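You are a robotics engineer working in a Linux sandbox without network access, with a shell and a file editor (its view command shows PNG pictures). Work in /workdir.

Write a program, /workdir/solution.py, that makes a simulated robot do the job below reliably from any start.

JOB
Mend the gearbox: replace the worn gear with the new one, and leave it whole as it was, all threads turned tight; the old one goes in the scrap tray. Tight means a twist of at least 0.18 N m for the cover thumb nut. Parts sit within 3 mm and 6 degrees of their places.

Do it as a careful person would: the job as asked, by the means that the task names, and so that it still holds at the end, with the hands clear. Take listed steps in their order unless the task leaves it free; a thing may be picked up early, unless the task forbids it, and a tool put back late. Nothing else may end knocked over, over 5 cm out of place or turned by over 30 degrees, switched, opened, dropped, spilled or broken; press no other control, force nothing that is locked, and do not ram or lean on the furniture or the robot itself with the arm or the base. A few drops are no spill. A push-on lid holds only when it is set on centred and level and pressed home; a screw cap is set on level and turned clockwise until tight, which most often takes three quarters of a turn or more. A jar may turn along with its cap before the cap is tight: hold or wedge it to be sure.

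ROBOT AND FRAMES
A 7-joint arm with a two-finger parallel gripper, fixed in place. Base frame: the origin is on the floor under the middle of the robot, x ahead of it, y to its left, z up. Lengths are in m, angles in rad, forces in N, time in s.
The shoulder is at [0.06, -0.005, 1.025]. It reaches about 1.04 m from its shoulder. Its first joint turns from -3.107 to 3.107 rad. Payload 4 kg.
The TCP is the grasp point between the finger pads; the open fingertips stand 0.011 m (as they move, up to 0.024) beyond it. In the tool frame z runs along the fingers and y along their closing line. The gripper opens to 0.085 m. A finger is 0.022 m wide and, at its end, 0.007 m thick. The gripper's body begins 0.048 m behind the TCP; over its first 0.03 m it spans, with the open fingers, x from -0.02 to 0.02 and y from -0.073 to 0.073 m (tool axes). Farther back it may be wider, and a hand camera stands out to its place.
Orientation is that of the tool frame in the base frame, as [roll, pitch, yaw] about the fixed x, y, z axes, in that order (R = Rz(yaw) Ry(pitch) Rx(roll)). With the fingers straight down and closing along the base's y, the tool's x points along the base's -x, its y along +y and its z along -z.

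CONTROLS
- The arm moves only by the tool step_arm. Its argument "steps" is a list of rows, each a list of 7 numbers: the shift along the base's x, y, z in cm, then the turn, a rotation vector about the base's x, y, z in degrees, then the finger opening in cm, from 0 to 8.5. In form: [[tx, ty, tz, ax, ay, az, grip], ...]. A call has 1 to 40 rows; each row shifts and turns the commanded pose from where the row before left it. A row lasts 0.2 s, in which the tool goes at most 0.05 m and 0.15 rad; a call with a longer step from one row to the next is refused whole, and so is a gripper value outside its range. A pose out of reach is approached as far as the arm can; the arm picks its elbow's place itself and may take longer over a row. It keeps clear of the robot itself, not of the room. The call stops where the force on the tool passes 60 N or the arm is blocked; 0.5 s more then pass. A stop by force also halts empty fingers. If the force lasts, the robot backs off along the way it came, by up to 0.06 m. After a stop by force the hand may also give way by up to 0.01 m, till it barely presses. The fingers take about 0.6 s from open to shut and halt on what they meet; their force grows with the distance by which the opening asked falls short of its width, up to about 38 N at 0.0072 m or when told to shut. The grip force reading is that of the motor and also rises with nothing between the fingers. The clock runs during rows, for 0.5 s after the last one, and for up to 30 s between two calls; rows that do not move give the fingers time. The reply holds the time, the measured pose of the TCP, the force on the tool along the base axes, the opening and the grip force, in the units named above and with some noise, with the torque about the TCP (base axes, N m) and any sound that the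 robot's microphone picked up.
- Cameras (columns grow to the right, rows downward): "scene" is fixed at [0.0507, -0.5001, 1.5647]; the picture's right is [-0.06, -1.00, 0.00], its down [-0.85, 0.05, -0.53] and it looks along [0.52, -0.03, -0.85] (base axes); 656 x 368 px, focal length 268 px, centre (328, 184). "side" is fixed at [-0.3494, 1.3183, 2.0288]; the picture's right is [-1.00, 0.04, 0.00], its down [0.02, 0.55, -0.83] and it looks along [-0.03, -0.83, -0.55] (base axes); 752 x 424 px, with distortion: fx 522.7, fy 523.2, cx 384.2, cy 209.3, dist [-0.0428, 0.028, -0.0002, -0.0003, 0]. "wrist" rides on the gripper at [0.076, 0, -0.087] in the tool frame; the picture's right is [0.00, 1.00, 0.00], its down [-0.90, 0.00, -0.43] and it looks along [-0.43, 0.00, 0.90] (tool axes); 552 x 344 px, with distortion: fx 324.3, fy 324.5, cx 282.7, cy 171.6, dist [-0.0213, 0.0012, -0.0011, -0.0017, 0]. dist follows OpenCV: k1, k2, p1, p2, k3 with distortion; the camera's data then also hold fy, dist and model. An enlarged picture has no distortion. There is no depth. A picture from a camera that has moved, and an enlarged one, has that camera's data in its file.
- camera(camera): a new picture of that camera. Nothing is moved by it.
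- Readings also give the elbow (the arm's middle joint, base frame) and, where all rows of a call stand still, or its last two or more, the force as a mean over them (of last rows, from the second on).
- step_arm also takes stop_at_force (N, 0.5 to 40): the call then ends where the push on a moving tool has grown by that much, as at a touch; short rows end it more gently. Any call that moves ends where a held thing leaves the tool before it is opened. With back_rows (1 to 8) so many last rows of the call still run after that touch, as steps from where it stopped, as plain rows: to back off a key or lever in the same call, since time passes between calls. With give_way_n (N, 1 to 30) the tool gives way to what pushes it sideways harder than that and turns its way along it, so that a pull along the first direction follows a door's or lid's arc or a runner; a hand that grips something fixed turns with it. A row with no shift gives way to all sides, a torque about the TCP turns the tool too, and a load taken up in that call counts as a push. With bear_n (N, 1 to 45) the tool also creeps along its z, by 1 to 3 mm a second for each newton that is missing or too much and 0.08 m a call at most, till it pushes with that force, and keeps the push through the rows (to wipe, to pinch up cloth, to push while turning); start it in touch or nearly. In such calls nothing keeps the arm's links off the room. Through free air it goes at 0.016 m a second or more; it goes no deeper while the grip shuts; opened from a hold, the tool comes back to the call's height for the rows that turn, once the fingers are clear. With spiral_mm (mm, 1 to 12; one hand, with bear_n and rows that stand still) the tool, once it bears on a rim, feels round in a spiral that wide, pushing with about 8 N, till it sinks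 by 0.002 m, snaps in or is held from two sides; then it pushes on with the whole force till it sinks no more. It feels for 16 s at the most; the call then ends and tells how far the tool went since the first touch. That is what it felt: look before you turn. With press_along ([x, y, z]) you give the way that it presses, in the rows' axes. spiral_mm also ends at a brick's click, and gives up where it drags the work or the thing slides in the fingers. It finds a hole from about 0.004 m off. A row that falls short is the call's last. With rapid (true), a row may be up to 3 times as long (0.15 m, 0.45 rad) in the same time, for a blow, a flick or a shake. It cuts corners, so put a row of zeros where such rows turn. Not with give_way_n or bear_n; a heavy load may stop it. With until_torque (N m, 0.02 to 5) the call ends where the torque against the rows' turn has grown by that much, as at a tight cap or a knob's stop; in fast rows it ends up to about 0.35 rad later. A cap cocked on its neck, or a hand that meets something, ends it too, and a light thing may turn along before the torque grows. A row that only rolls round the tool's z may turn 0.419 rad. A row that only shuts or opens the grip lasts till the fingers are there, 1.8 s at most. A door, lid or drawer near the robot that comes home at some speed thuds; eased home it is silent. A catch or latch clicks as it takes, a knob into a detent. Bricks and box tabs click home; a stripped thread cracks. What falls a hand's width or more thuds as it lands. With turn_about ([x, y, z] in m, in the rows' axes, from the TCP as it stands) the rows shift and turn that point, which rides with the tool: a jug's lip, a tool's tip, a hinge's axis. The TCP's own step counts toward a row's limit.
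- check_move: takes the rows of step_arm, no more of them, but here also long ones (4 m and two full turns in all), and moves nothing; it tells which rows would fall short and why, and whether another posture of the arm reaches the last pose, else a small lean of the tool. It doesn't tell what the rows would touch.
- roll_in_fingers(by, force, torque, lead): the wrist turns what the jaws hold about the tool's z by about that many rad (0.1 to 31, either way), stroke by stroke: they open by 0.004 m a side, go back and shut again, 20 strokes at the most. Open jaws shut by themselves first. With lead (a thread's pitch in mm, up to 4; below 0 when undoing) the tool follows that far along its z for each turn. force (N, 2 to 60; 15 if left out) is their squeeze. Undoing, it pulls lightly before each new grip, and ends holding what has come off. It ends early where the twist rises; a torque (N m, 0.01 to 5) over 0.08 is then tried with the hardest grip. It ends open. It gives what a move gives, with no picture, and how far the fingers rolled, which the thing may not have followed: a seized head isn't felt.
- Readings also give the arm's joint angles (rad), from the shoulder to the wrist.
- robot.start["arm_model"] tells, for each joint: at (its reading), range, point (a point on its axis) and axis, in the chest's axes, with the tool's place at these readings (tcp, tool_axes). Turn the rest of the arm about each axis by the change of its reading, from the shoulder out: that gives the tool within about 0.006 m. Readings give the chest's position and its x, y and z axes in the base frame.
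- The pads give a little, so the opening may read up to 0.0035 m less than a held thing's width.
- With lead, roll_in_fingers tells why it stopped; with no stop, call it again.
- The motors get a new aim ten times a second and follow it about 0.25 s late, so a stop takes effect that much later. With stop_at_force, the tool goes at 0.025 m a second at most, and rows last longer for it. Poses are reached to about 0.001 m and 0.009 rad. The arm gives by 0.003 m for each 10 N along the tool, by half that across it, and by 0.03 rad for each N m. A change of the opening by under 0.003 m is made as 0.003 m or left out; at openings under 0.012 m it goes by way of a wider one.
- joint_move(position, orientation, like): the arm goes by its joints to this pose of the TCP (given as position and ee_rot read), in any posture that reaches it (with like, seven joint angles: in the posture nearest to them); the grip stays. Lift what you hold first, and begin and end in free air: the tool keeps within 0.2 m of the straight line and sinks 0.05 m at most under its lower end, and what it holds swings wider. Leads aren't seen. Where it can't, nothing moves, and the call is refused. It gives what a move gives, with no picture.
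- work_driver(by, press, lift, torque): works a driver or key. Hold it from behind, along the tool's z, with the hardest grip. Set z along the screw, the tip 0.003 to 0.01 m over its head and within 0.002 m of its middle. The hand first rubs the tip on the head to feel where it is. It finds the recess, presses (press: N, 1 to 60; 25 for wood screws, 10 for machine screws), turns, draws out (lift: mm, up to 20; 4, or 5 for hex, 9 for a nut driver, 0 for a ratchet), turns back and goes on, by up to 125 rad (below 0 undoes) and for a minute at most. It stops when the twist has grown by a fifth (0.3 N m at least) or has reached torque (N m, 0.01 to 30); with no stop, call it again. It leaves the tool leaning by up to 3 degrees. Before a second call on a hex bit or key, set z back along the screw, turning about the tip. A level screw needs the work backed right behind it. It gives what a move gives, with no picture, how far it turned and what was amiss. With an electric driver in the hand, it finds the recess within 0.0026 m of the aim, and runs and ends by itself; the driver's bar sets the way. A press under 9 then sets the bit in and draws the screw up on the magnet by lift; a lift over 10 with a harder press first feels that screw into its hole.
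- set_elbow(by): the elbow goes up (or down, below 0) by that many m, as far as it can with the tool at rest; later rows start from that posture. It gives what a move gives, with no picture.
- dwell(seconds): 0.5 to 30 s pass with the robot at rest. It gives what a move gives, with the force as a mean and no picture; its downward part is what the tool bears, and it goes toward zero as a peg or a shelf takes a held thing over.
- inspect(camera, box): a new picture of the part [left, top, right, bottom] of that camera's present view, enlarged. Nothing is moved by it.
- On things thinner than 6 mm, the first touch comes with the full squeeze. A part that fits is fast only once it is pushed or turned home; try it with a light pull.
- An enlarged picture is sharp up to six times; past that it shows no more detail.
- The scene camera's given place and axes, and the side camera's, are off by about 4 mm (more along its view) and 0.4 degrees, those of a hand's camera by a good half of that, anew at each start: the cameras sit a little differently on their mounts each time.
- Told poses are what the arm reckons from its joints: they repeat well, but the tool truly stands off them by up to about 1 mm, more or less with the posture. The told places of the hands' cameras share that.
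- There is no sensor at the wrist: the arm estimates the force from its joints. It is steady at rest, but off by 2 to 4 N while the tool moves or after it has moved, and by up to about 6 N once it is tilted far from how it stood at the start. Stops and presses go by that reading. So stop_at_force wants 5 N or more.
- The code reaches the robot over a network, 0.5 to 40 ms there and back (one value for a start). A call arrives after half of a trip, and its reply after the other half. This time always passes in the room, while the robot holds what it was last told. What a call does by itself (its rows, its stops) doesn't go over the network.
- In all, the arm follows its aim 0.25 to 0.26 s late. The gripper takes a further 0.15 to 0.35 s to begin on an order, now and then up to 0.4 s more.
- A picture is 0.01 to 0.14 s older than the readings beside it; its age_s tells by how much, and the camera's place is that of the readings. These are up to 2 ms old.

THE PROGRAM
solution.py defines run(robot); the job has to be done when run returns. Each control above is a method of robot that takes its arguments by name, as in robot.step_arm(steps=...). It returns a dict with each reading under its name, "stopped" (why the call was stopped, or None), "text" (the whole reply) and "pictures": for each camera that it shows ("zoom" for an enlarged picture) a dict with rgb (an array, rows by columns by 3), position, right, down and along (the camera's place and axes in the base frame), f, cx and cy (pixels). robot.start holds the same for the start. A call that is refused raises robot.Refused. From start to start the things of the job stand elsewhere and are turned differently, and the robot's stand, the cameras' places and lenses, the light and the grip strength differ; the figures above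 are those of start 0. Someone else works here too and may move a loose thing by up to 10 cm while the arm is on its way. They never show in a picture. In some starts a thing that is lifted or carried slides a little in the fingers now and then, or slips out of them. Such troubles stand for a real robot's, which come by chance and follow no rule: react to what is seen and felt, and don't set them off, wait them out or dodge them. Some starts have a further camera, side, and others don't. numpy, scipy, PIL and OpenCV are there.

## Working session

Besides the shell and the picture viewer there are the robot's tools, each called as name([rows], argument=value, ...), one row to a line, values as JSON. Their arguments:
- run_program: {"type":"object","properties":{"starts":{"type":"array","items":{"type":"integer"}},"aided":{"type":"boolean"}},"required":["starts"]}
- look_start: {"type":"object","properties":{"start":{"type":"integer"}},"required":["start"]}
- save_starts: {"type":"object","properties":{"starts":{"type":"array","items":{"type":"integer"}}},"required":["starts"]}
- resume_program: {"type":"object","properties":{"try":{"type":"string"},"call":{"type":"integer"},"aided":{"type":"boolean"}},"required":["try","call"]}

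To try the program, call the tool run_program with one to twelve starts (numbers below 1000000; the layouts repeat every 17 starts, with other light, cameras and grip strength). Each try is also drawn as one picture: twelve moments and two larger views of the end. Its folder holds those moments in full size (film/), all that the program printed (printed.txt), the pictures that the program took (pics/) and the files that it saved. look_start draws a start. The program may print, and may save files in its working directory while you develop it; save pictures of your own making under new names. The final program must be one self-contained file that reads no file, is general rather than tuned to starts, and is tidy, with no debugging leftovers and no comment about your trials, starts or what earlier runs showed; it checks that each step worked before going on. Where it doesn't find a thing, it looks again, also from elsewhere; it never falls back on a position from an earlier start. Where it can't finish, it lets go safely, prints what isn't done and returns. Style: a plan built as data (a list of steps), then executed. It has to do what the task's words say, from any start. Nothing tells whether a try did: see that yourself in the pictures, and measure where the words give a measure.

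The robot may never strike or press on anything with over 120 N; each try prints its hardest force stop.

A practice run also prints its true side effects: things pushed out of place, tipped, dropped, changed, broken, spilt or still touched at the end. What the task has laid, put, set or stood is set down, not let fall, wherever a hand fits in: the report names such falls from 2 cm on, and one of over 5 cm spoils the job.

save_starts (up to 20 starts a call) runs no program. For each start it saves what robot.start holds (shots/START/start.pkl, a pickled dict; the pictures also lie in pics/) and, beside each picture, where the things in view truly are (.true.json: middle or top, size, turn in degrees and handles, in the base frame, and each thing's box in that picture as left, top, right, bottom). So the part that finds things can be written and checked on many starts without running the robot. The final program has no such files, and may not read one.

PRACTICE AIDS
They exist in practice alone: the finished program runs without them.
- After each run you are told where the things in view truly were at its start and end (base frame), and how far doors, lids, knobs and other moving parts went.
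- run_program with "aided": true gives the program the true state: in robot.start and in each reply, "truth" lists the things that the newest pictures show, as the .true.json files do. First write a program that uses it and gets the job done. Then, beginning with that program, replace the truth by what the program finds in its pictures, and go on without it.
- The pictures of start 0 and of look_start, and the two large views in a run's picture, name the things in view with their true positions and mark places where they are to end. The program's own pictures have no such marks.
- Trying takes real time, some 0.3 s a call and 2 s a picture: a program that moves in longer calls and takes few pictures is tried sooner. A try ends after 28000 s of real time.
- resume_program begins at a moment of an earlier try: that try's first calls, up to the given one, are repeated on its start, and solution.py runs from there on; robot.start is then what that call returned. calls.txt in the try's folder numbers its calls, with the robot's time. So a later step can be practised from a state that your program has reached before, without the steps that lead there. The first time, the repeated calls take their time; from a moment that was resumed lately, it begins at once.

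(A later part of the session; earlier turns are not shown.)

View /tmp/a.png

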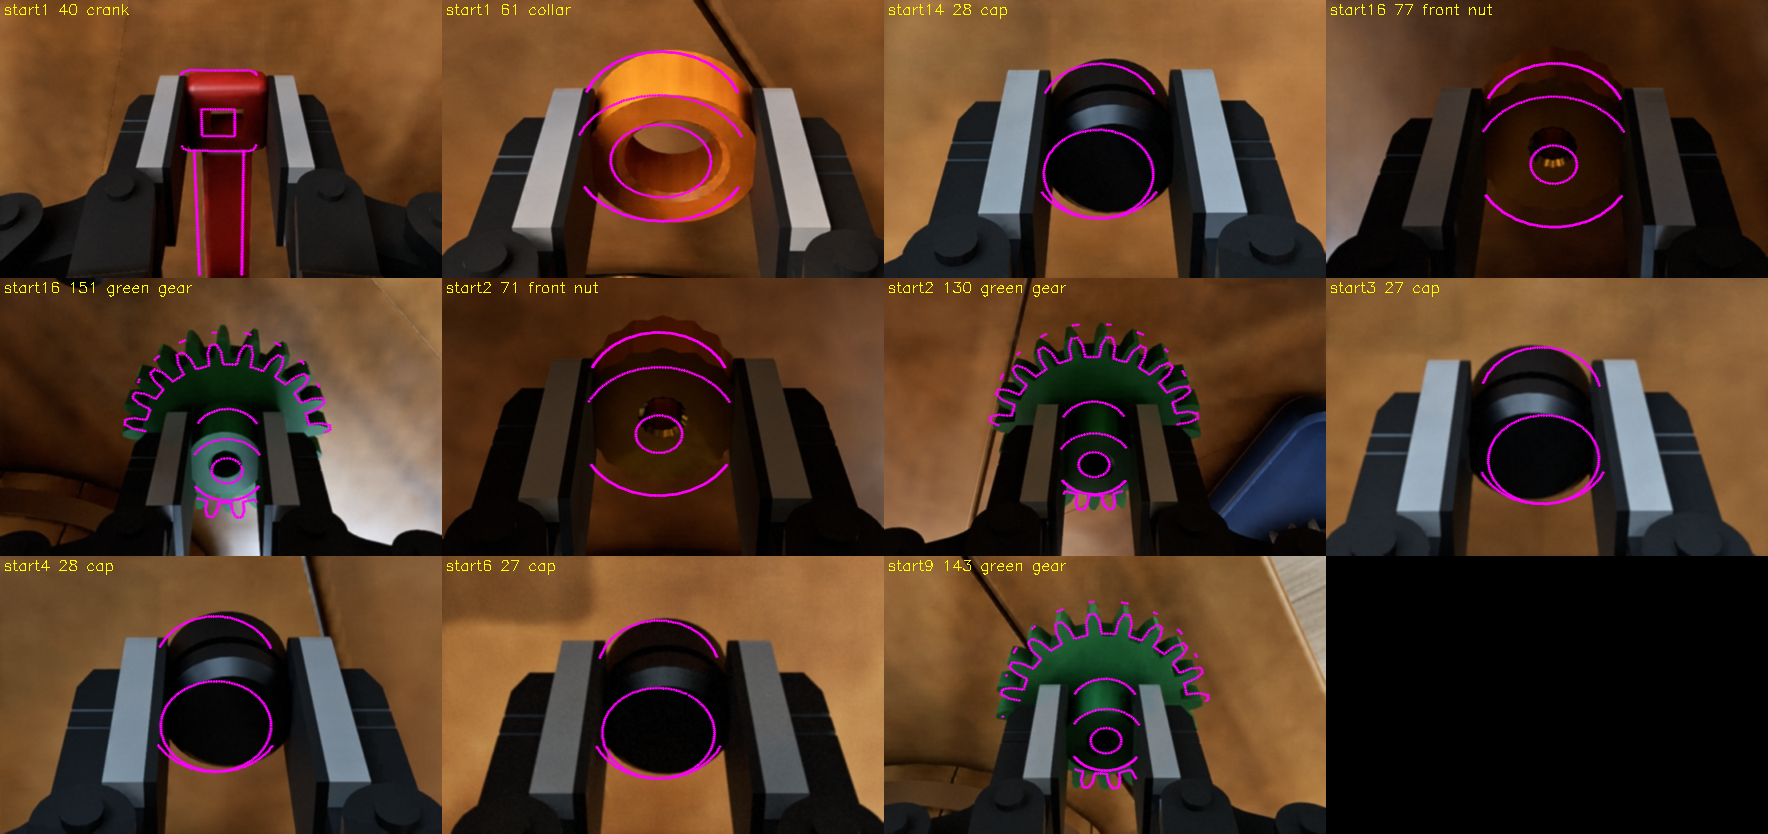

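```bash
cd /workdir; ls; wc -l src/* dev/*; ls runs | tail -30
```

```text
dev
pics
runs
shots
solution.py
src
start0
view
    92 src/a_head.py
    80 src/b_solids.py
   157 src/c_things.py
   283 src/d_vision.py
   159 src/e_arm.py
   364 src/f_world.py
   197 src/g_plan.py
   402 src/h_job.py
    90 dev/base.py
     3 dev/build.sh
    27 dev/cols.py
    38 dev/dims.py
   172 dev/fake.py
    41 dev/fit.py
    24 dev/geo1.py
    26 dev/geo2.py
    27 dev/geo3.py
    57 dev/geo4.py
    31 dev/geo5.py
    14 dev/geo6.py
    11 dev/geo7.py
    22 dev/geo8.py
    47 dev/harvest.py
    86 dev/hooks.py
    27 dev/lib.py
    16 dev/mont.py
     0 dev/p_5.json
     0 dev/p_6.json
     0 dev/p_7.json
     0 dev/p_churn.json
     0 dev/p_pads.json
    36 dev/replay.py
     5 dev/t1.py
    15 dev/t_arm.py
    48 dev/t_drop.py
    33 dev/t_park.py
    18 dev/t_scene.py
    20 dev/t_see.py
    14 dev/t_show.py
    27 dev/t_survey.py
    22 dev/topview.py
  2731 total
015_start0
016_start0
017_start0
018_start0
019_start1
019_start14
019_start2
019_start3
019_start5
019_start8
020_solution.py
020_start0
020_start10
020_start14
020_start16
020_start5
020_start7
021_solution.py
021_start0
021_start1
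021_start10
021_start14
021_start16
021_start2
021_start3
021_start4
021_start5
021_start6
021_start7
021_start9
```

```bash
cd /workdir; cat src/a_head.py src/b_solids.py src/c_things.py
```

```text
"""Mend the churn gearbox: strip it, swap the worn gear for the new one and build it up again.

Every part is found by fitting its shape to the edges in the hand camera's pictures.
Lengths are in mm and angles in degrees, except where the robot is called.
"""
import math
from contextlib import suppress
from dataclasses import dataclass, replace
from functools import cached_property, lru_cache
from operator import itemgetter

import cv2
import numpy as np
from scipy.spatial import ConvexHull
from scipy.spatial.transform import Rotation


class Trouble(Exception):
    """A step did not work out."""


first, second = itemgetter(0), itemgetter(1)


# ---------------------------------------------------------------- poses (4 x 4 matrices)

UP = np.array([0.0, 0.0, 1.0])
inv = np.linalg.inv


def pose(at=(0, 0, 0), turn=(0, 0, 0)):
    """A pose from a position and a rotation vector."""
    T = np.eye(4)
    T[:3, :3] = cv2.Rodrigues(np.radians(np.array(turn, float)))[0]
    T[:3, 3] = at
    return T


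def shift(x=0.0, y=0.0, z=0.0):
    return pose((x, y, z))


def spin(angle):
    return pose(turn=(0, 0, angle))


def upright(at, yaw):
    return pose(at, (0, 0, yaw))


def apply(T, points):
    return np.asarray(points, float) @ T[:3, :3].T + T[:3, 3]


def about(point, turn):
    """The motion that turns space about a point."""
    return pose(point, turn) @ pose(-np.asarray(point, float))


def turn_of(T):
    return Rotation.from_matrix(T[:3, :3]).as_rotvec(degrees=True)


def bearing(vector):
    return math.degrees(math.atan2(vector[1], vector[0]))


def heading(angle):
    return np.array([math.cos(math.radians(angle)), math.sin(math.radians(angle)), 0.0])


def yaw_of(T):
    return bearing(T[:3, 0])


def tilt_of(T):
    return math.degrees(math.acos(np.clip(T[2, 2], -1, 1)))


def wrap(angle, period=360.0):
    return (angle + period / 2) % period - period / 2


def norm(vector):
    return float(np.linalg.norm(vector))


def grid(*axes):
    """Every combination of the given values, one per row."""
    return np.stack(np.meshgrid(*axes, indexing='ij'), -1).reshape(-1, len(axes))


# ---------------------------------------------------------------- shapes (lists of solids)

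class Solid:
    """A convex piece of a thing. Its outline and its rims (closed lines) show as edges."""

    def __init__(self, corners, rims=(), outline=True, clear=False):
        hull = ConvexHull(corners)
        self.corners = hull.points[hull.vertices]
        self.planes = np.unique(hull.equations.round(4), axis=0)
        self.middle = self.corners.mean(0)
        self.radius = np.linalg.norm(self.corners - self.middle, axis=1).max()
        self.rims = [np.asarray(rim, float) for rim in rims]
        self.outline, self.clear = outline, clear

    @cached_property
    def skin(self):
        """Points spread over the surface."""
        step = 2.5 if self.radius < 60 else 5.0
        points = grid(*(np.linspace(low, high, math.ceil((high - low) / step) + 1)
                        for low, high in zip(self.corners.min(0), self.corners.max(0))))
        heights = points @ self.planes[:, :3].T + self.planes[:, 3]
        height, face = heights.max(1), self.planes[heights.argmax(1), :3]
        return (points - height[:, None] * face)[np.abs(height) <= step / 2]

    def hides(self, points, eye, margin):
        """Which points the solid, grown by the margin, hides from the eye."""
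        rays = eye - points
        hidden = (np.linalg.norm(np.cross(rays, self.middle - points), axis=1)
                  < (self.radius + 2) * np.linalg.norm(rays, axis=1))
        outside = points[hidden] @ self.planes[:, :3].T + self.planes[:, 3] - margin
        closing = rays[hidden] @ self.planes[:, :3].T
        with np.errstate(divide='ignore', invalid='ignore'):
            crossing = -outside / closing
        enter = np.where(closing < 0, crossing, 0).max(1)
        leave = np.where(closing >= 0, crossing, 1).min(1)
        hidden[hidden] = np.maximum(enter, 0) < np.minimum(leave, 1)
        return hidden


def ring(radius, z, at=(0, 0)):
    angle = np.linspace(0, 2 * np.pi, 96 if radius > 40 else 32, endpoint=False)
    return np.c_[at[0] + radius * np.cos(angle), at[1] + radius * np.sin(angle), np.full_like(angle, z)]


def square(half, z):
    return [(-half, -half, z), (half, -half, z), (half, half, z), (-half, half, z)]


def lathe(profile, rims=(), at=(0, 0), **options):
    """A round solid from (radius, height) pairs."""
    return Solid(np.vstack([ring(r, z, at) for r, z in profile]), [ring(r, z, at) for r, z in rims], **options)


def rod(radius, foot, top, at):
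    return lathe([(radius, foot), (radius, top - 1), (radius - 1, top)], at=at)


def block(low, high, rounding=0.0, rims=(), **options):
    """A box with rounded edges."""
    corners = grid(*zip(np.add(low, rounding), np.subtract(high, rounding)))
    if rounding:
        ball = grid(*[(-1.0, 0.0, 1.0)] * 3)
        ball = ball[ball.any(1)]
        corners = (corners[:, None] + rounding * ball / np.linalg.norm(ball, axis=1, keepdims=True)).reshape(-1, 3)
    return Solid(corners, rims, **options)


def wheel(teeth, foot, top, phase=0.0):
    """A toothed wheel of module 2.5."""
    flank = [(2.25, 0.09), (0.05, 0.21), (-3.15, 0.25)]
    tooth = [(r, -share) for r, share in flank[::-1]] + flank
    rim = np.array([(1.25 * teeth + r) * heading(phase + (k + share) * 360 / teeth)
                    for k in range(teeth) for r, share in tooth])
    return Solid(np.vstack([rim + foot * UP, rim + top * UP]), [rim + foot * UP, rim + top * UP], outline=False)


def corners_of(shape):
    return np.vstack([solid.corners for solid in shape])


# ---------------------------------------------------------------- the things of the job

@dataclass(frozen=True)
class Hold:
    """Where the fingers can take a part: across its z axis anywhere round, or else along its y axis."""
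    centre: tuple
    width: float
    round: bool = True


@dataclass(eq=False)
class Thing:
    """A thing with its shape (z up, standing on z = 0) and what is known of its whereabouts."""
    name: str
    shape: list
    colour: tuple
    period: float = 0.0            # the turn about z after which it looks the same; 0 if it is round
    holds: tuple = ()              # the first is the usual one, the others help to stand it up
    rests: tuple = ()              # the turns in which it may lie once it has fallen over
    seat: tuple = (0, 0, 0)        # its place in the churn's frame
    mouth: float = 0.0             # the height over its seat at which the close fit begins
    tip: float = 0.0               # the height over its seat at which it is clear of its pin
    slop: float = 1.5              # how far it can lean on its pin
    bite: float = 0.0              # the last of its way down, which takes turning or pressing
    thread: float = None           # for a nut, how far it is screwed on
    pose: np.ndarray = None

    @cached_property
    def corners(self):
        return corners_of(self.shape)

    @cached_property
    def skin(self):
        return np.vstack([solid.skin for solid in self.shape])

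    @cached_property
    def middle(self):
        return (self.corners.min(0) + self.corners.max(0)) / 2

    @cached_property
    def radius(self):
        return np.linalg.norm(self.corners - self.middle, axis=1).max()

    def turns(self, rest):
        """The turns in which it may be found in a rest."""
        yaws = np.arange(0, 360, min(15, 400 / self.radius))
        phases = np.arange(3) * self.period / 3 if self.period < 90 and rest != ON_SIDE else np.zeros(1)
        if rest in (UPRIGHT, ON_HEAD):
            yaws = yaws[yaws < self.period] if self.period >= 90 else [0]
        return [spin(yaw) @ pose(turn=rest) @ spin(phase) for yaw in yaws for phase in np.unique(phases)]

    def resting(self, turn, spot):
        """Its pose when it is so turned and rests with its middle over the spot."""
        turned = apply(turn, self.corners)
        return pose(np.subtract(spot, [*apply(turn, self.middle)[:2], turned[:, 2].min()])) @ turn


GEAR_PIN, GREEN_PIN, PINION_PIN = (0, 0), (50.2, 0), (30, 34.85)
STUDS = (-62.2, -11.9), (34, -54)
LID_HEIGHT, LID_RADIUS, COVER_HEIGHT = 111, 90, 153
TRAY_FLOOR = 4
THREAD, PITCH = 1760, 1.0                   # how far a nut turns from loose to tight; its advance per turn
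UPRIGHT, ON_SIDE, ON_HEAD = (0, 0, 0), (0, 90, 0), (0, 180, 0)
SAGS = pose(turn=(0, -3, 0)), pose(turn=(0, -7.5, 0))       # how the crank hangs with the cap on, and with it off


def make_things():
    """The things of the job by their short names."""
    churn = [lathe([(LID_RADIUS, LID_HEIGHT - 4), (LID_RADIUS, LID_HEIGHT - 0.3)]),
             lathe([(86, 0), (86, LID_HEIGHT - 4)], outline=False), rod(4.7, LID_HEIGHT, 148, (-5.5, 50.1))]
    for at in STUDS:
        churn += [rod(6.1, LID_HEIGHT, 148, at), rod(3, 148, 158.2, at)]
    for at in GEAR_PIN, GREEN_PIN, PINION_PIN:
        churn += [lathe([(6.1, LID_HEIGHT), (6.1, 114)], at=at), rod(2.9, 114, 139, at)]

    tray = [block((-62, -62, 0), (62, 62, TRAY_FLOOR), outline=False)]
    tray += [Solid(apply(spin(side), grid((62, 65), (-61, 61), (0, 16)))) for side in (0, 90, 180, 270)]

    gear = Thing('new gear', [wheel(28, 0, 8), lathe([(10.05, 8), (10.05, 24)], [(10.05, 24), (3.7, 24)])],
                 (235, 225, 205), 360 / 28, (Hold((0, 0, 17), 20), Hold((0, 0, 4), 73)),
                 (ON_SIDE, (0, 150, 0), ON_HEAD), (*GEAR_PIN, 114), 25, 25)
    nut = Thing('left thumb nut', [lathe([(7.6, 0), (7.6, 4.8)], [(7.6, 0), (3.8, 0)]),
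                                   lathe([(13.35, 4.8), (13.35, 15.9)], [(13.35, 4.8), (13.35, 15.9), (3.9, 15.9)])],
                (150, 100, 20), 0, (Hold((0, 0, 12.5), 26), Hold((0, 0, 8), 26)), (ON_SIDE, ON_HEAD),
                (*STUDS[0], COVER_HEIGHT), 5, 5, bite=5, thread=THREAD)
    holes = [ring(4.3, 5, STUDS[0]), ring(4.3, 5, STUDS[1]), ring(9.2, 5, PINION_PIN)]
    return {
        'churn': Thing('churn', churn, (105, 150, 185), 360),
        'spares tray': Thing('spares tray', tray, (40, 55, 110), 90),
        'scrap tray': Thing('scrap tray', tray, (40, 40, 40), 90),
        'new gear': gear,
        'worn gear': replace(gear, name='worn gear', colour=(200, 170, 85)),
        'green gear': Thing(
            'green gear',
            [wheel(12, 0, 9, 15), wheel(20, 9, 17, 13.2), lathe([(9.05, 17), (9.05, 31)], [(9.05, 31), (3.7, 31)])],
            (45, 115, 60), 18, (Hold((0, 0, 25.5), 18), Hold((0, 0, 13), 53)),
            (ON_SIDE, (0, 142, 0), ON_HEAD), (*GREEN_PIN, 114), 25, 25),
        'pinion': Thing(
            'pinion',
            [lathe([(8, 0), (8, 9)]), wheel(12, 9, 17, 15), lathe([(8, 17), (8, 50.6), (7, 51.6)], [(8, 50.6)]),
             block((-3.95, -3.95, 51.6), (3.95, 3.95, 69.3), 0.6, [square(3.7, 69.3)])],
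            (150, 90, 20), 90, (Hold((0, 0, 41), 16),), ((0, 102, 0),), (*PINION_PIN, 114), 25, 25),
        'cover': Thing(
            'cover',
            [block((-73.7, -63.7, 0), (79.4, 55.5, 5), rims=holes, clear=True),
             block((-34.2, -20.2, 5), (8.2, -6, 23.1), 2.7)],
            (105, 155, 200), 360, (Hold((-5, -13.1, 14.5), 14, False),), (), (0, 0, 148), 10, 36),
        'left nut': nut,
        'front nut': replace(nut, name='front thumb nut', seat=(*STUDS[1], COVER_HEIGHT)),
        'collar': Thing(
            'collar', [lathe([(15.05, 0), (15.05, 11.9)], [(15.05, 0), (15.05, 11.9), (8.7, 11.9)])],
            (235, 130, 35), 0, (Hold((0, 0, 8), 30),), (ON_SIDE,), (*PINION_PIN, COVER_HEIGHT), 12.5, 30),
        'crank': Thing(
            'crank',
            [block((-10.8, -10.8, 0), (10.8, 10.8, 10.7), 2.8, [square(4.3, 10.7)]),
             block((-76, -6.8, 0.4), (-10.8, 6.8, 10), 1.5),
             lathe([(6.6, 11.6), (9.9, 14.9), (11.1, 19.4), (11.1, 34.4), (9.9, 38.9), (6.6, 42.2), (2.1, 43.4)],
                   at=(-65.8, 0))],
            (150, 30, 30), 360, (Hold((0, 0, 7.5), 22, False), Hold((-65.8, 0, 28), 22)),
            ((90, 0, 0), (-90, 0, 0)), (*PINION_PIN, 165.6), 18, 18, 6),
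        'cap': Thing(
            'cap', [lathe([(10.4, 0), (10.45, 14.3), (8.5, 16.4)], [(8.5, 16.4), (6.5, 0)])],
            (35, 35, 40), 0, (Hold((0, 0, 9), 21),), (ON_SIDE, ON_HEAD), (*PINION_PIN, 176.5), 7, 24, 3, bite=2),
    }


# ---------------------------------------------------------------- the hand, in the tool frame

def fingertip(opening):
    """How far the fingertips stand beyond the TCP."""
    return math.sqrt(57.15 ** 2 - (opening / 2 - 5.8) ** 2) - 33.1


@lru_cache(None)
def hand_boxes(opening):
    """The low and high corners of the pads, fingers and knuckles, then of the body, wrist and camera."""
    half, tip = opening / 2, fingertip(opening)
    finger = np.array([[(-11, half, tip - 38), (11, half + 7.5, tip)],
                       [(-9, half + 7, tip - 38), (9, half + 14, tip - 10)],
                       [(-19, half + 6, tip - 72), (19, half + 32, tip - 34)]])
    return np.vstack([finger, np.sort(finger * (1, -1, 1), axis=1),
                      [[(-20, -58 - 0.36 * half, -78), (20, 58 + 0.36 * half, -48)],
                       [(-47, -47, -350), (47, 47, -78)], [(0, -48, -140), (118, 48, -70)]]])


@lru_cache(None)
def fingers(opening):
    return [block(low, high) for low, high in hand_boxes(opening)[:6]]


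def pad_faces(opening):
    """The grey sides of the finger pads, which the hand camera always has in view."""
    face = np.array([(11.5, 1.57, -3.55), (11.5, 6.7, -3.55), (11.5, 6.7, -37.5), (11.5, 1.57, -37.5)])
    face += (0, opening / 2, fingertip(opening))
    return [Solid(np.vstack([side, side * (-1, 1, 1)]), [side], outline=False) for side in (face, face * (1, -1, 1))]
```

```bash
cd /workdir; cat src/d_vision.py src/e_arm.py
```

```text
# ---------------------------------------------------------------- fitting shapes to pictures

EDGE_CONTRAST = 0.04
DIRECTIONS = 8


def tone_of(rgb):
    return np.log(np.asarray(rgb, np.float32) + 25)


def hue_of(tone):
    """Red and blue against green, which shade and shine change but little."""
    return tone[..., ::2] - tone[..., 1:2]


def edge_strength(slope):
    return slope ** 2 / (slope ** 2 + EDGE_CONTRAST ** 2)


def camera_of(picture):
    T = pose(1000 * np.asarray(picture['position']))
    T[:3, :3] = Rotation.from_matrix(np.transpose([picture['right'], picture['down'], picture['along']])).as_matrix()
    return T


class View:
    """A picture without distortion, with its camera's pose and the (shape, pose) bodies of the hand in it."""

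    def __init__(self, picture, camera, hand=()):
        self.camera, self.hand, self.f = camera, hand, float(picture['f'])
        self.centre = np.array([picture['cx'], picture['cy']], float) - 0.5
        self.size = np.array(picture['rgb'].shape[1::-1])
        self.rgb = cv2.GaussianBlur(picture['rgb'].astype(np.float32), (0, 0), 0.9)
        self.tone = tone_of(self.rgb)
        self.ridge_maps = {}

    def pixels(self, points):
        """Where points of the camera's own frame show."""
        return self.centre + self.f * points[..., :2] / np.maximum(points[..., 2:], 1.0)

    def project(self, points):
        return self.pixels(apply(inv(self.camera), points))

    def rays(self, pixels):
        return np.c_[(pixels - self.centre) / self.f, np.ones(len(pixels))] @ self.camera[:3, :3].T

    def normals(self, points, directions):
        along = self.project(points + 0.1 * directions) - self.project(points)
        return along[:, ::-1] * (1, -1) / (np.linalg.norm(along, axis=1, keepdims=True) + 1e-9)

    def scale(self, point):
        """Pixels per mm at a point."""
        return self.f / max(norm(point - self.camera[:3, 3]), 50)

    def shows(self, pixels, border=3):
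        return ((pixels >= border) & (pixels < self.size - 1 - border)).all(-1)

    def colours(self, pixels):
        pixels = np.asarray(pixels, np.float32)
        return cv2.remap(self.rgb, pixels[..., 0], pixels[..., 1], cv2.INTER_LINEAR, borderMode=cv2.BORDER_REPLICATE)

    def tones(self, pixels):
        return tone_of(self.colours(pixels))

    def hidden(self, points, bodies, margin=0.8):
        """Which points lie behind the hand or behind one of the (shape, pose) bodies."""
        hidden = np.zeros(len(points), bool)
        for shape, place in [*self.hand, *bodies]:
            back = inv(place)
            local, eye = apply(back, points), apply(back, self.camera[:3, 3])
            for solid in shape:
                if not solid.clear:
                    hidden |= solid.hides(local, eye, margin)
        return hidden

    def ridges(self, tolerance):
        """For each direction of the normal, a map of how strong an edge lies within so many pixels."""
        if tolerance not in self.ridge_maps:
            dx, dy = (cv2.Sobel(self.tone, cv2.CV_32F, *order, scale=1 / 8) for order in ((1, 0), (0, 1)))
            xx, xy, yy = (dx * dx).sum(2), (dx * dy).sum(2), (dy * dy).sum(2)
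            slope, angle = np.sqrt(xx + yy), 0.5 * np.arctan2(2 * xy, xx - yy)
            v, u = np.indices(slope.shape, np.float32)
            beside = [cv2.remap(slope, u + side * np.cos(angle), v + side * np.sin(angle), cv2.INTER_LINEAR)
                      for side in (-1, 1)]
            strength = edge_strength(slope) * (slope >= np.maximum(*beside))
            disc = cv2.getStructuringElement(cv2.MORPH_ELLIPSE, (2 * tolerance + 1,) * 2)
            maps = np.array([cv2.GaussianBlur(cv2.dilate(strength * np.cos(angle - k * np.pi / DIRECTIONS) ** 8, disc),
                                              (0, 0), 0.6 * tolerance) for k in range(DIRECTIONS)])
            maps -= 0.4 * np.roll(maps, DIRECTIONS // 2, 0)
            maps[:, [0, -1]] = maps[:, :, [0, -1]] = 0
            self.ridge_maps[tolerance] = maps
        return self.ridge_maps[tolerance]


def trace(line, step):
    """Evenly spaced points along a closed line, with its direction at each."""
    sides = np.roll(line, -1, 0) - line
    lengths = np.linalg.norm(sides, axis=1)
    ends = np.cumsum(lengths)
    along = np.arange(step / 2, ends[-1], step)
    k = np.searchsorted(ends, along)
    directions = sides[k] / lengths[k, None]
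    return line[k] + directions * (along - ends[k] + lengths[k])[:, None], directions


def edges(view, shape, place, others=(), spacing=4.0, hand=True):
    """The points on a shape's edges that a view should show, with the edges' directions, in the shape's frame."""
    seen = inv(view.camera) @ place
    lines = [rim for solid in shape for rim in solid.rims]
    for solid in shape:
        if solid.outline:
            flat = view.pixels(apply(seen, solid.corners)).astype(np.float32)
            lines.append(solid.corners[cv2.convexHull(flat, returnPoints=False)[:, 0]])
    step = spacing / view.scale(apply(place, shape[0].middle))
    points, directions = (np.vstack(column) for column in zip(*(trace(line, step) for line in lines)))
    keep, eye = view.shows(view.pixels(apply(seen, points))), inv(seen)[:3, 3]
    for solid in shape:
        if not solid.clear:
            keep[keep] = ~solid.hides(points[keep], eye, -0.1)
    if hand:
        keep[keep] = ~view.hidden(apply(place, points[keep]), others)
    return points[keep], directions[keep]


def support(view, points, directions, shifts, step):
    """How well the picture bears out edge points when they are moved by each of the shifts, which lie a step apart."""
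    if not len(points):
        return np.zeros(len(shifts))
    maps = view.ridges(max(1, round(0.45 * step * view.scale(points.mean(0)))))
    normals = view.normals(points, directions)
    layer = np.round(np.arctan2(normals[:, 1], normals[:, 0]) * DIRECTIONS / np.pi).astype(int) % DIRECTIONS
    moved = apply(inv(view.camera), points) + (shifts @ view.camera[:3, :3])[:, None]
    pixels = np.clip(view.pixels(moved) + 0.5, 0, view.size - 1).astype(int)
    return maps[layer, pixels[..., 1], pixels[..., 0]].mean(1)


def nearest_edges(view, pixels, normals, reach):
    """For each pixel the distance along its normal to the likeliest edge, and that edge's strength (0 to 1)."""
    offsets = np.arange(-math.ceil(2 * reach) - 2, math.ceil(2 * reach) + 2.1, 0.5)
    line = pixels[:, None] + offsets[:, None] * normals[:, None]
    aside = 1.2 * (normals[:, ::-1] * (1, -1))[:, None]
    colours = sum(view.colours(line + side * aside) for side in (-1, 0, 1)) / 3
    slope = np.linalg.norm((colours[:, 2:] - colours[:, :-2]) / (colours.mean(1, keepdims=True) + 25), axis=2)
    before, here, after = slope[:, :-2], slope[:, 1:-1], slope[:, 2:]
    offsets = offsets[2:-2] + 0.25 * np.clip((after - before) / (2 * here - before - after + 1e-9), -1, 1)
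    strength = edge_strength(here) * ((here >= before) & (here > after))
    best = (strength * np.exp(-0.5 * (offsets / reach) ** 2)).argmax(1)
    rows = np.arange(len(pixels))
    return offsets[rows, best], strength[rows, best]


def refine(sightings, start, spread, reaches=(4, 3, 2, 1.5, 1.5, 1.5)):
    """Adjust the numbers x, from a start, until the shapes lie on the edges.

    sightings(x) lists (view, shape, pose, bodies in the way); spread tells how far from zero each number
    is expected. Gives x and the match: the share of the shapes' edges that the pictures bear out.
    """
    x, spread = np.array(start, float), np.array(spread, float)
    match, samples = 0.0, []

    def pixels(x):
        return [view.project(apply(place, points)) for (view, _, place, _), (points, _) in zip(sightings(x), samples)]

    for turn, reach in enumerate(reaches):
        if turn % 3 == 0:
            samples = [edges(*sighting) for sighting in sightings(x)]
        if sum(len(points) for points, _ in samples) < 12:
            return x, 0.0
        now, found = pixels(x), []
        for (view, _, place, _), (points, directions), seen in zip(sightings(x), samples, now):
            if len(points):
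                normals = view.normals(apply(place, points), directions @ place[:3, :3].T)
                found.append((normals, *nearest_edges(view, seen, normals, reach)))
        normals, gap, strength = (np.concatenate(column) for column in zip(*found))
        slopes = np.stack([((np.vstack(pixels(x + 0.01 * unit)) - np.vstack(now)) * normals).sum(1) / 0.01
                           for unit in np.eye(len(x))], 1)
        change = np.zeros(len(x))
        for _ in range(4):
            weight = 0.2 * strength / (1 + ((gap - slopes @ change) / (0.6 * reach)) ** 2) ** 2
            change = np.linalg.solve(slopes.T @ (slopes * weight[:, None]) + np.diag(spread ** -2),
                                     slopes.T @ (weight * gap) - x / spread ** 2)
        x = x + change
        match = float(np.mean(strength * np.exp(-0.5 * ((gap - slopes @ change) / 1.2) ** 2)))
    return x, match


def fit(views, bodies, frame, scope, spread, others=(), step=1.0):
    """The small motion after which (shape, pose) bodies best fit the views, and the match.

    Scope (how far to search) and spread (how far off to expect them) each hold three shifts and three
    turns along the axes of the frame.
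    """
    def motion(x):
        return frame @ pose(x[:3], x[3:]) @ inv(frame)

    def sightings(x):
        moved = [(shape, motion(x) @ place) for shape, place in bodies]
        return [(view, *body, [*others, *moved[:k], *moved[k + 1:]]) for view in views for k, body in enumerate(moved)]

    local = np.vstack([apply(inv(frame) @ place, corners_of(shape)) for shape, place in bodies])
    levers = [np.linalg.norm(np.delete(local, axis, 1), axis=1).max() for axis in range(3)]
    steps = np.array([step] * 3 + [math.degrees(1.3 * step / lever) for lever in levers])
    axes = [size * np.arange(-round(far / size), round(far / size) + 1) for far, size in zip(scope, steps)]
    shifts, turns = grid(*axes[:3]), grid(*axes[3:])
    scores = np.zeros((len(turns), len(shifts)))
    for view, shape, place, in_the_way in sightings(np.zeros(6)):
        points, along = edges(view, shape, place, in_the_way)
        some = slice(None, None, 1 + len(points) // 120)
        for row, turn in zip(scores, turns):
            turned = motion([0, 0, 0, *turn]) @ place
            row += len(points) * support(view, apply(turned, points[some]), along[some] @ turned[:3, :3].T,
                                         shifts @ frame[:3, :3].T, step)
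    trials = np.c_[np.tile(shifts, (len(turns), 1)), np.repeat(turns, len(shifts), 0)]
    scores, top, results = scores.ravel(), abs(scores.max()), []
    while len(results) < 3 and (not results or scores.max() > 0.85 * top):
        start = trials[scores.argmax()]
        scores[(np.abs(trials - start) < 1.5 * steps).all(1)] = -np.inf
        results.append(refine(sightings, start, spread))
    x, match = max(results, key=second)
    return motion(x), match


def sweep(view, thing, turns, spot, scope, step):
    """The likeliest pose of a thing that rests, in one of the turns, within scope of a spot."""
    across = step * np.arange(-round(scope / step), round(scope / step) + 1)
    shifts, found = grid(across, across, [0.0]), []
    spacing = max(3.0, 0.1 * thing.radius * view.scale(spot))
    for turn in turns:
        place = thing.resting(turn, spot)
        points, along = edges(view, thing.shape, place, spacing=spacing, hand=False)
        scores = support(view, apply(place, points), along @ place[:3, :3].T, shifts, step)
        found.append((scores.max(), pose(shifts[scores.argmax()]) @ place))
    return max(found, key=first)[1]


def colour_match(tones, colour):
    """How near (0 to 1) tones come to a colour."""
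    own = tone_of(colour)
    return np.exp(-0.5 * ((np.linalg.norm(hue_of(tones) - hue_of(own), axis=-1) / 0.3) ** 2
                          + ((tones - own).mean(-1) / 0.8) ** 2))


def likeness(view, thing, place):
    """How near (0 to 1) the colour that shows at a pose comes to the thing's own."""
    points = apply(place, [0.6 * corner + 0.4 * solid.middle for solid in thing.shape
                           for corner in solid.corners[::1 + len(solid.corners) // 24]])
    pixels = view.project(points)[view.shows(view.project(points))]
    return float(np.percentile(colour_match(view.tones(pixels[None]), thing.colour), 65)) if len(pixels) else 0.0


def promise(view, thing, known, size):
    """For each pixel, how likely it is to show a thing of that size: by its colour and by unexplained edges all round."""
    unexplained = np.ones(view.size[::-1], np.float32)
    for body in known:
        for pixel in view.project(apply(body[1], edges(view, *body, [b for b in known if b is not body], 3)[0])):
            cv2.circle(unexplained, pixel.round().astype(int).tolist(), 2, 0, -1)
    for shape, place in view.hand:
        for solid in shape:
            outline = cv2.convexHull(view.project(apply(place, solid.corners)).astype(np.int32))
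            cv2.fillConvexPoly(unexplained, outline, 0)
            cv2.polylines(unexplained, [outline], True, 0, 9)
    busy = np.array([cv2.GaussianBlur(ridge.clip(0) * unexplained, (0, 0), 0.3 * size) for ridge in view.ridges(1)])
    all_round = np.minimum(busy, np.roll(busy, DIRECTIONS // 2, 0)).mean(0)
    colour = cv2.GaussianBlur(colour_match(view.tone, thing.colour) * unexplained, (0, 0), 0.15 * size)
    return np.sqrt(all_round) * (0.15 + colour)


def blue_discs(view):
    """Where the churn's blue lid may lie: for each large blue patch, the middle of a level disc of the lid's size."""
    hue = hue_of(view.tone)
    found = []
    for blueness in 0.3, 0.15, 0.0:
        mask = ((hue[..., 1] - hue[..., 0] > blueness) & (hue[..., 0] < blueness / -4)).astype(np.uint8)
        mask = cv2.morphologyEx(mask, cv2.MORPH_CLOSE, np.ones((5, 5), np.uint8))
        patches = cv2.findContours(mask, cv2.RETR_EXTERNAL, cv2.CHAIN_APPROX_SIMPLE)[0]
        for patch in sorted(patches, key=cv2.contourArea)[-4:]:
            rays = view.rays(patch[:, 0].astype(float))
            if cv2.contourArea(patch) > 300 and rays[:, 2].max() < -0.2:
                (x, y), radius = cv2.minEnclosingCircle((1000 * rays[:, :2] / -rays[:, 2:]).astype(np.float32))
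                found.append(view.camera[:3, 3] + np.array([x, y, -1000]) * LID_RADIUS / radius)
    return found


# ---------------------------------------------------------------- the arm

FLIP = np.diag([-1.0, 1.0, -1.0, 1.0])      # between the tool's frame and an upright one
UPPER_ARM, FOREARM, HAND = 420.8, 314.3, 309.5
REACH = 722                                 # of the wrist, with the elbow still bent
TWIST = 135                                 # how far the last joint is turned from its middle
PIVOT = 18                                  # from the TCP to what the fingers hold
GIVE = 0.3                                  # mm that the arm gives for each N along the tool
ROW_TIME, ROW_TURN, ROW_ROLL = 0.2, 7.6, 22.6


def lean_of(tool):
    """The rotation vector by which a tool leans from straight down."""
    axis = np.cross(UP, -tool[:3, 2])
    return axis / max(norm(axis), 1e-9) * tilt_of(tool @ FLIP)


def angle_between(a, b):
    return np.degrees(np.arctan2(np.linalg.norm(np.cross(a, b), axis=-1), (a * b).sum(-1)))


class Arm:
    """Gathers rows with to(), circle() and jaws(), and sends them with go()."""

    def __init__(self, robot):
        self.robot, self.rows, self.grip = robot, [], 85.0
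        joints = 1000 * np.array(robot.start['arm_model']['point'])
        self.shoulder = 1000 * np.array(robot.start['chest position']) + (*joints[0, :2], joints[1, 2])
        self.note(robot.start)
        self.halt()

    def note(self, reply):
        self.tool = pose(1000 * np.array(reply['position']))
        self.tool[:3, :3] = Rotation.from_euler('xyz', reply['ee_rot']).as_matrix()
        self.opening, self.force = 1000 * reply['opening'], np.array(reply['contact_force'])
        self.last_joint, self.heard = math.degrees(reply['joint angles'][-1]), str(reply.get('heard'))

    def halt(self):
        """Let further rows start from where the tool is."""
        self.rows, self.aim = [], self.tool
        self.twist = self.last_joint + wrap(self.posture(self.tool)[0] - self.last_joint)

    def posture(self, tools):
        """For tool poses: the twist of the last joint, the wrist's bend and its distance from the shoulder."""
        along = tools[..., :3, 2]
        wrist = tools[..., :3, 3] - HAND * along - self.shoulder
        span, level = np.linalg.norm(wrist, axis=-1), np.linalg.norm(wrist[..., :2], axis=-1)
        rise = (np.arctan2(wrist[..., 2], level)
                - np.arccos(np.clip((FOREARM ** 2 + span ** 2 - UPPER_ARM ** 2) / (2 * FOREARM * span), -1, 1)))
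        forearm = wrist * (1, 1, 0) * (np.cos(rise) / level)[..., None] + np.sin(rise)[..., None] * UP
        hinge = np.cross(along, forearm)
        twist = np.arctan2(-(hinge * tools[..., :3, 0]).sum(-1), (hinge * tools[..., :3, 1]).sum(-1))
        return np.degrees(twist), angle_between(forearm, along), span

    def shortfall(self, tools):
        """By how many degrees tool poses would have to lean towards the shoulder to be in reach."""
        inward = self.shoulder - tools[..., :3, 3] - PIVOT * tools[..., :3, 2]
        far, length = np.linalg.norm(inward, axis=-1), HAND + PIVOT
        allowed = np.degrees(np.arccos(np.clip((far ** 2 + length ** 2 - REACH ** 2) / (2 * far * length), -1, 1)))
        return np.maximum(angle_between(-tools[..., :3, 2], inward) - allowed, 0)

    def within_reach(self, tool):
        pivot = apply(tool, PIVOT * UP)
        axis = np.cross(self.shoulder - pivot, tool[:3, 2])
        return about(pivot, axis / norm(axis) * self.shortfall(tool)) @ tool

    def facing(self, point, twist=0.0, lean=0.0):
        """The tool at a point with its camera on the far side, then twisted, and leant to point outward."""
        return upright(point, bearing(point - self.shoulder) + 180) @ pose(turn=(0, lean, 0)) @ spin(twist) @ FLIP

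    def add_row(self, tool):
        move, turn = np.round(tool[:3, 3] - self.aim[:3, 3], 1), np.round(turn_of(tool @ inv(self.aim)), 1)
        self.aim = pose(move) @ about(self.aim[:3, 3], turn) @ self.aim
        self.twist += wrap(self.posture(self.aim)[0] - self.twist)
        self.rows.append([*(move / 10).tolist(), *turn.tolist(), round(self.grip / 10, 2)])

    def to(self, target, speed=200.0):
        """Add a straight way to a pose. The hand turns the way round that its last joint allows."""
        ends = self.aim, target
        points, leans = [T[:3, 3] for T in ends], [lean_of(T) for T in ends]
        yaws = [yaw_of(pose(turn=-lean) @ T @ FLIP) for T, lean in zip(ends, leans)]
        needed = (self.posture(target)[0] - self.twist
                  + wrap(bearing(points[1] - self.shoulder) - bearing(points[0] - self.shoulder)))
        swing = needed + wrap(yaws[1] - yaws[0] - needed)
        count = math.ceil(max(norm(points[1] - points[0]) / (ROW_TIME * speed),
                              math.hypot(swing, norm(leans[1] - leans[0])) / ROW_TURN, 1))
        for share in np.arange(1, count + 1) / count:
            self.add_row(self.within_reach(
                pose(points[0] + share * (points[1] - points[0]), leans[0] + share * (leans[1] - leans[0]))
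                @ spin(yaws[0] + share * swing) @ FLIP))
        return self

    def rise(self, height, speed=200.0):
        return self.to(shift(z=height) @ self.aim, speed)

    def circle(self, point, angle, rise=0.0):
        """Add a turn about the upright line through a point, counter-clockwise from above."""
        start = self.aim
        rolls_only = norm((point - start[:3, 3])[:2]) < 0.2 and norm(lean_of(start)) < 0.2
        count = max(1, math.ceil(abs(angle) / (ROW_ROLL if rolls_only else ROW_TURN)))
        for share in np.arange(1, count + 1) / count:
            self.add_row(shift(z=share * rise) @ about(point, share * angle * UP) @ start)
        return self

    def jaws(self, opening):
        self.grip = min(float(opening), 85.0)
        return self.wait(1)

    def wait(self, rows):
        self.rows += [[0.0] * 6 + [round(self.grip / 10, 2)]] * rows
        return self

    def go(self, **options):
        """Send the rows. True if a stop that the options ask for ended them."""
        rows, self.rows = self.rows, []
        for start in range(0, len(rows), 40):
            try:
                reply = self.robot.step_arm(steps=rows[start:start + 40], **options)
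            except self.robot.Refused as refusal:
                self.halt()
                raise Trouble(f'the robot refused a move ({refusal})')
            self.note(reply)
            if reply['stopped']:
                self.halt()
                if not options or 'left the tool' in reply['stopped']:
                    raise Trouble(reply['stopped'])
                return True
        if 'bear_n' in options:
            self.aim = self.tool @ shift(z=-GIVE * float(self.force @ self.tool[:3, 2]))
        return False

    def arrive(self):
        """Send the rows, which lead through free air, and see that the tool gets to their end."""
        target = self.aim
        for _ in range(3):
            self.go()
            off = inv(target) @ self.tool
            if norm(off[:3, 3]) < 2 and norm(turn_of(off)) < 1.5:
                return
            self.halt()
            self.to(target, 100)
        self.halt()
        raise Trouble('the arm fell short')

    def lower(self, target, near):
        """Come straight down to a pose, slowly from near mm over it, until the hand touches or is a little beyond.

        Gives the height over the pose at which it ended.
        """
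        def height():
            return self.tool[2, 3] - target[2, 3]

        if height() > near + 2 and self.to(shift(z=near) @ target, 25).go(stop_at_force=10):
            return height()
        self.halt()
        self.to(shift(z=height() - 2) @ target, 10).to(shift(z=-4) @ target, 10).go(stop_at_force=5)
        return height()
```

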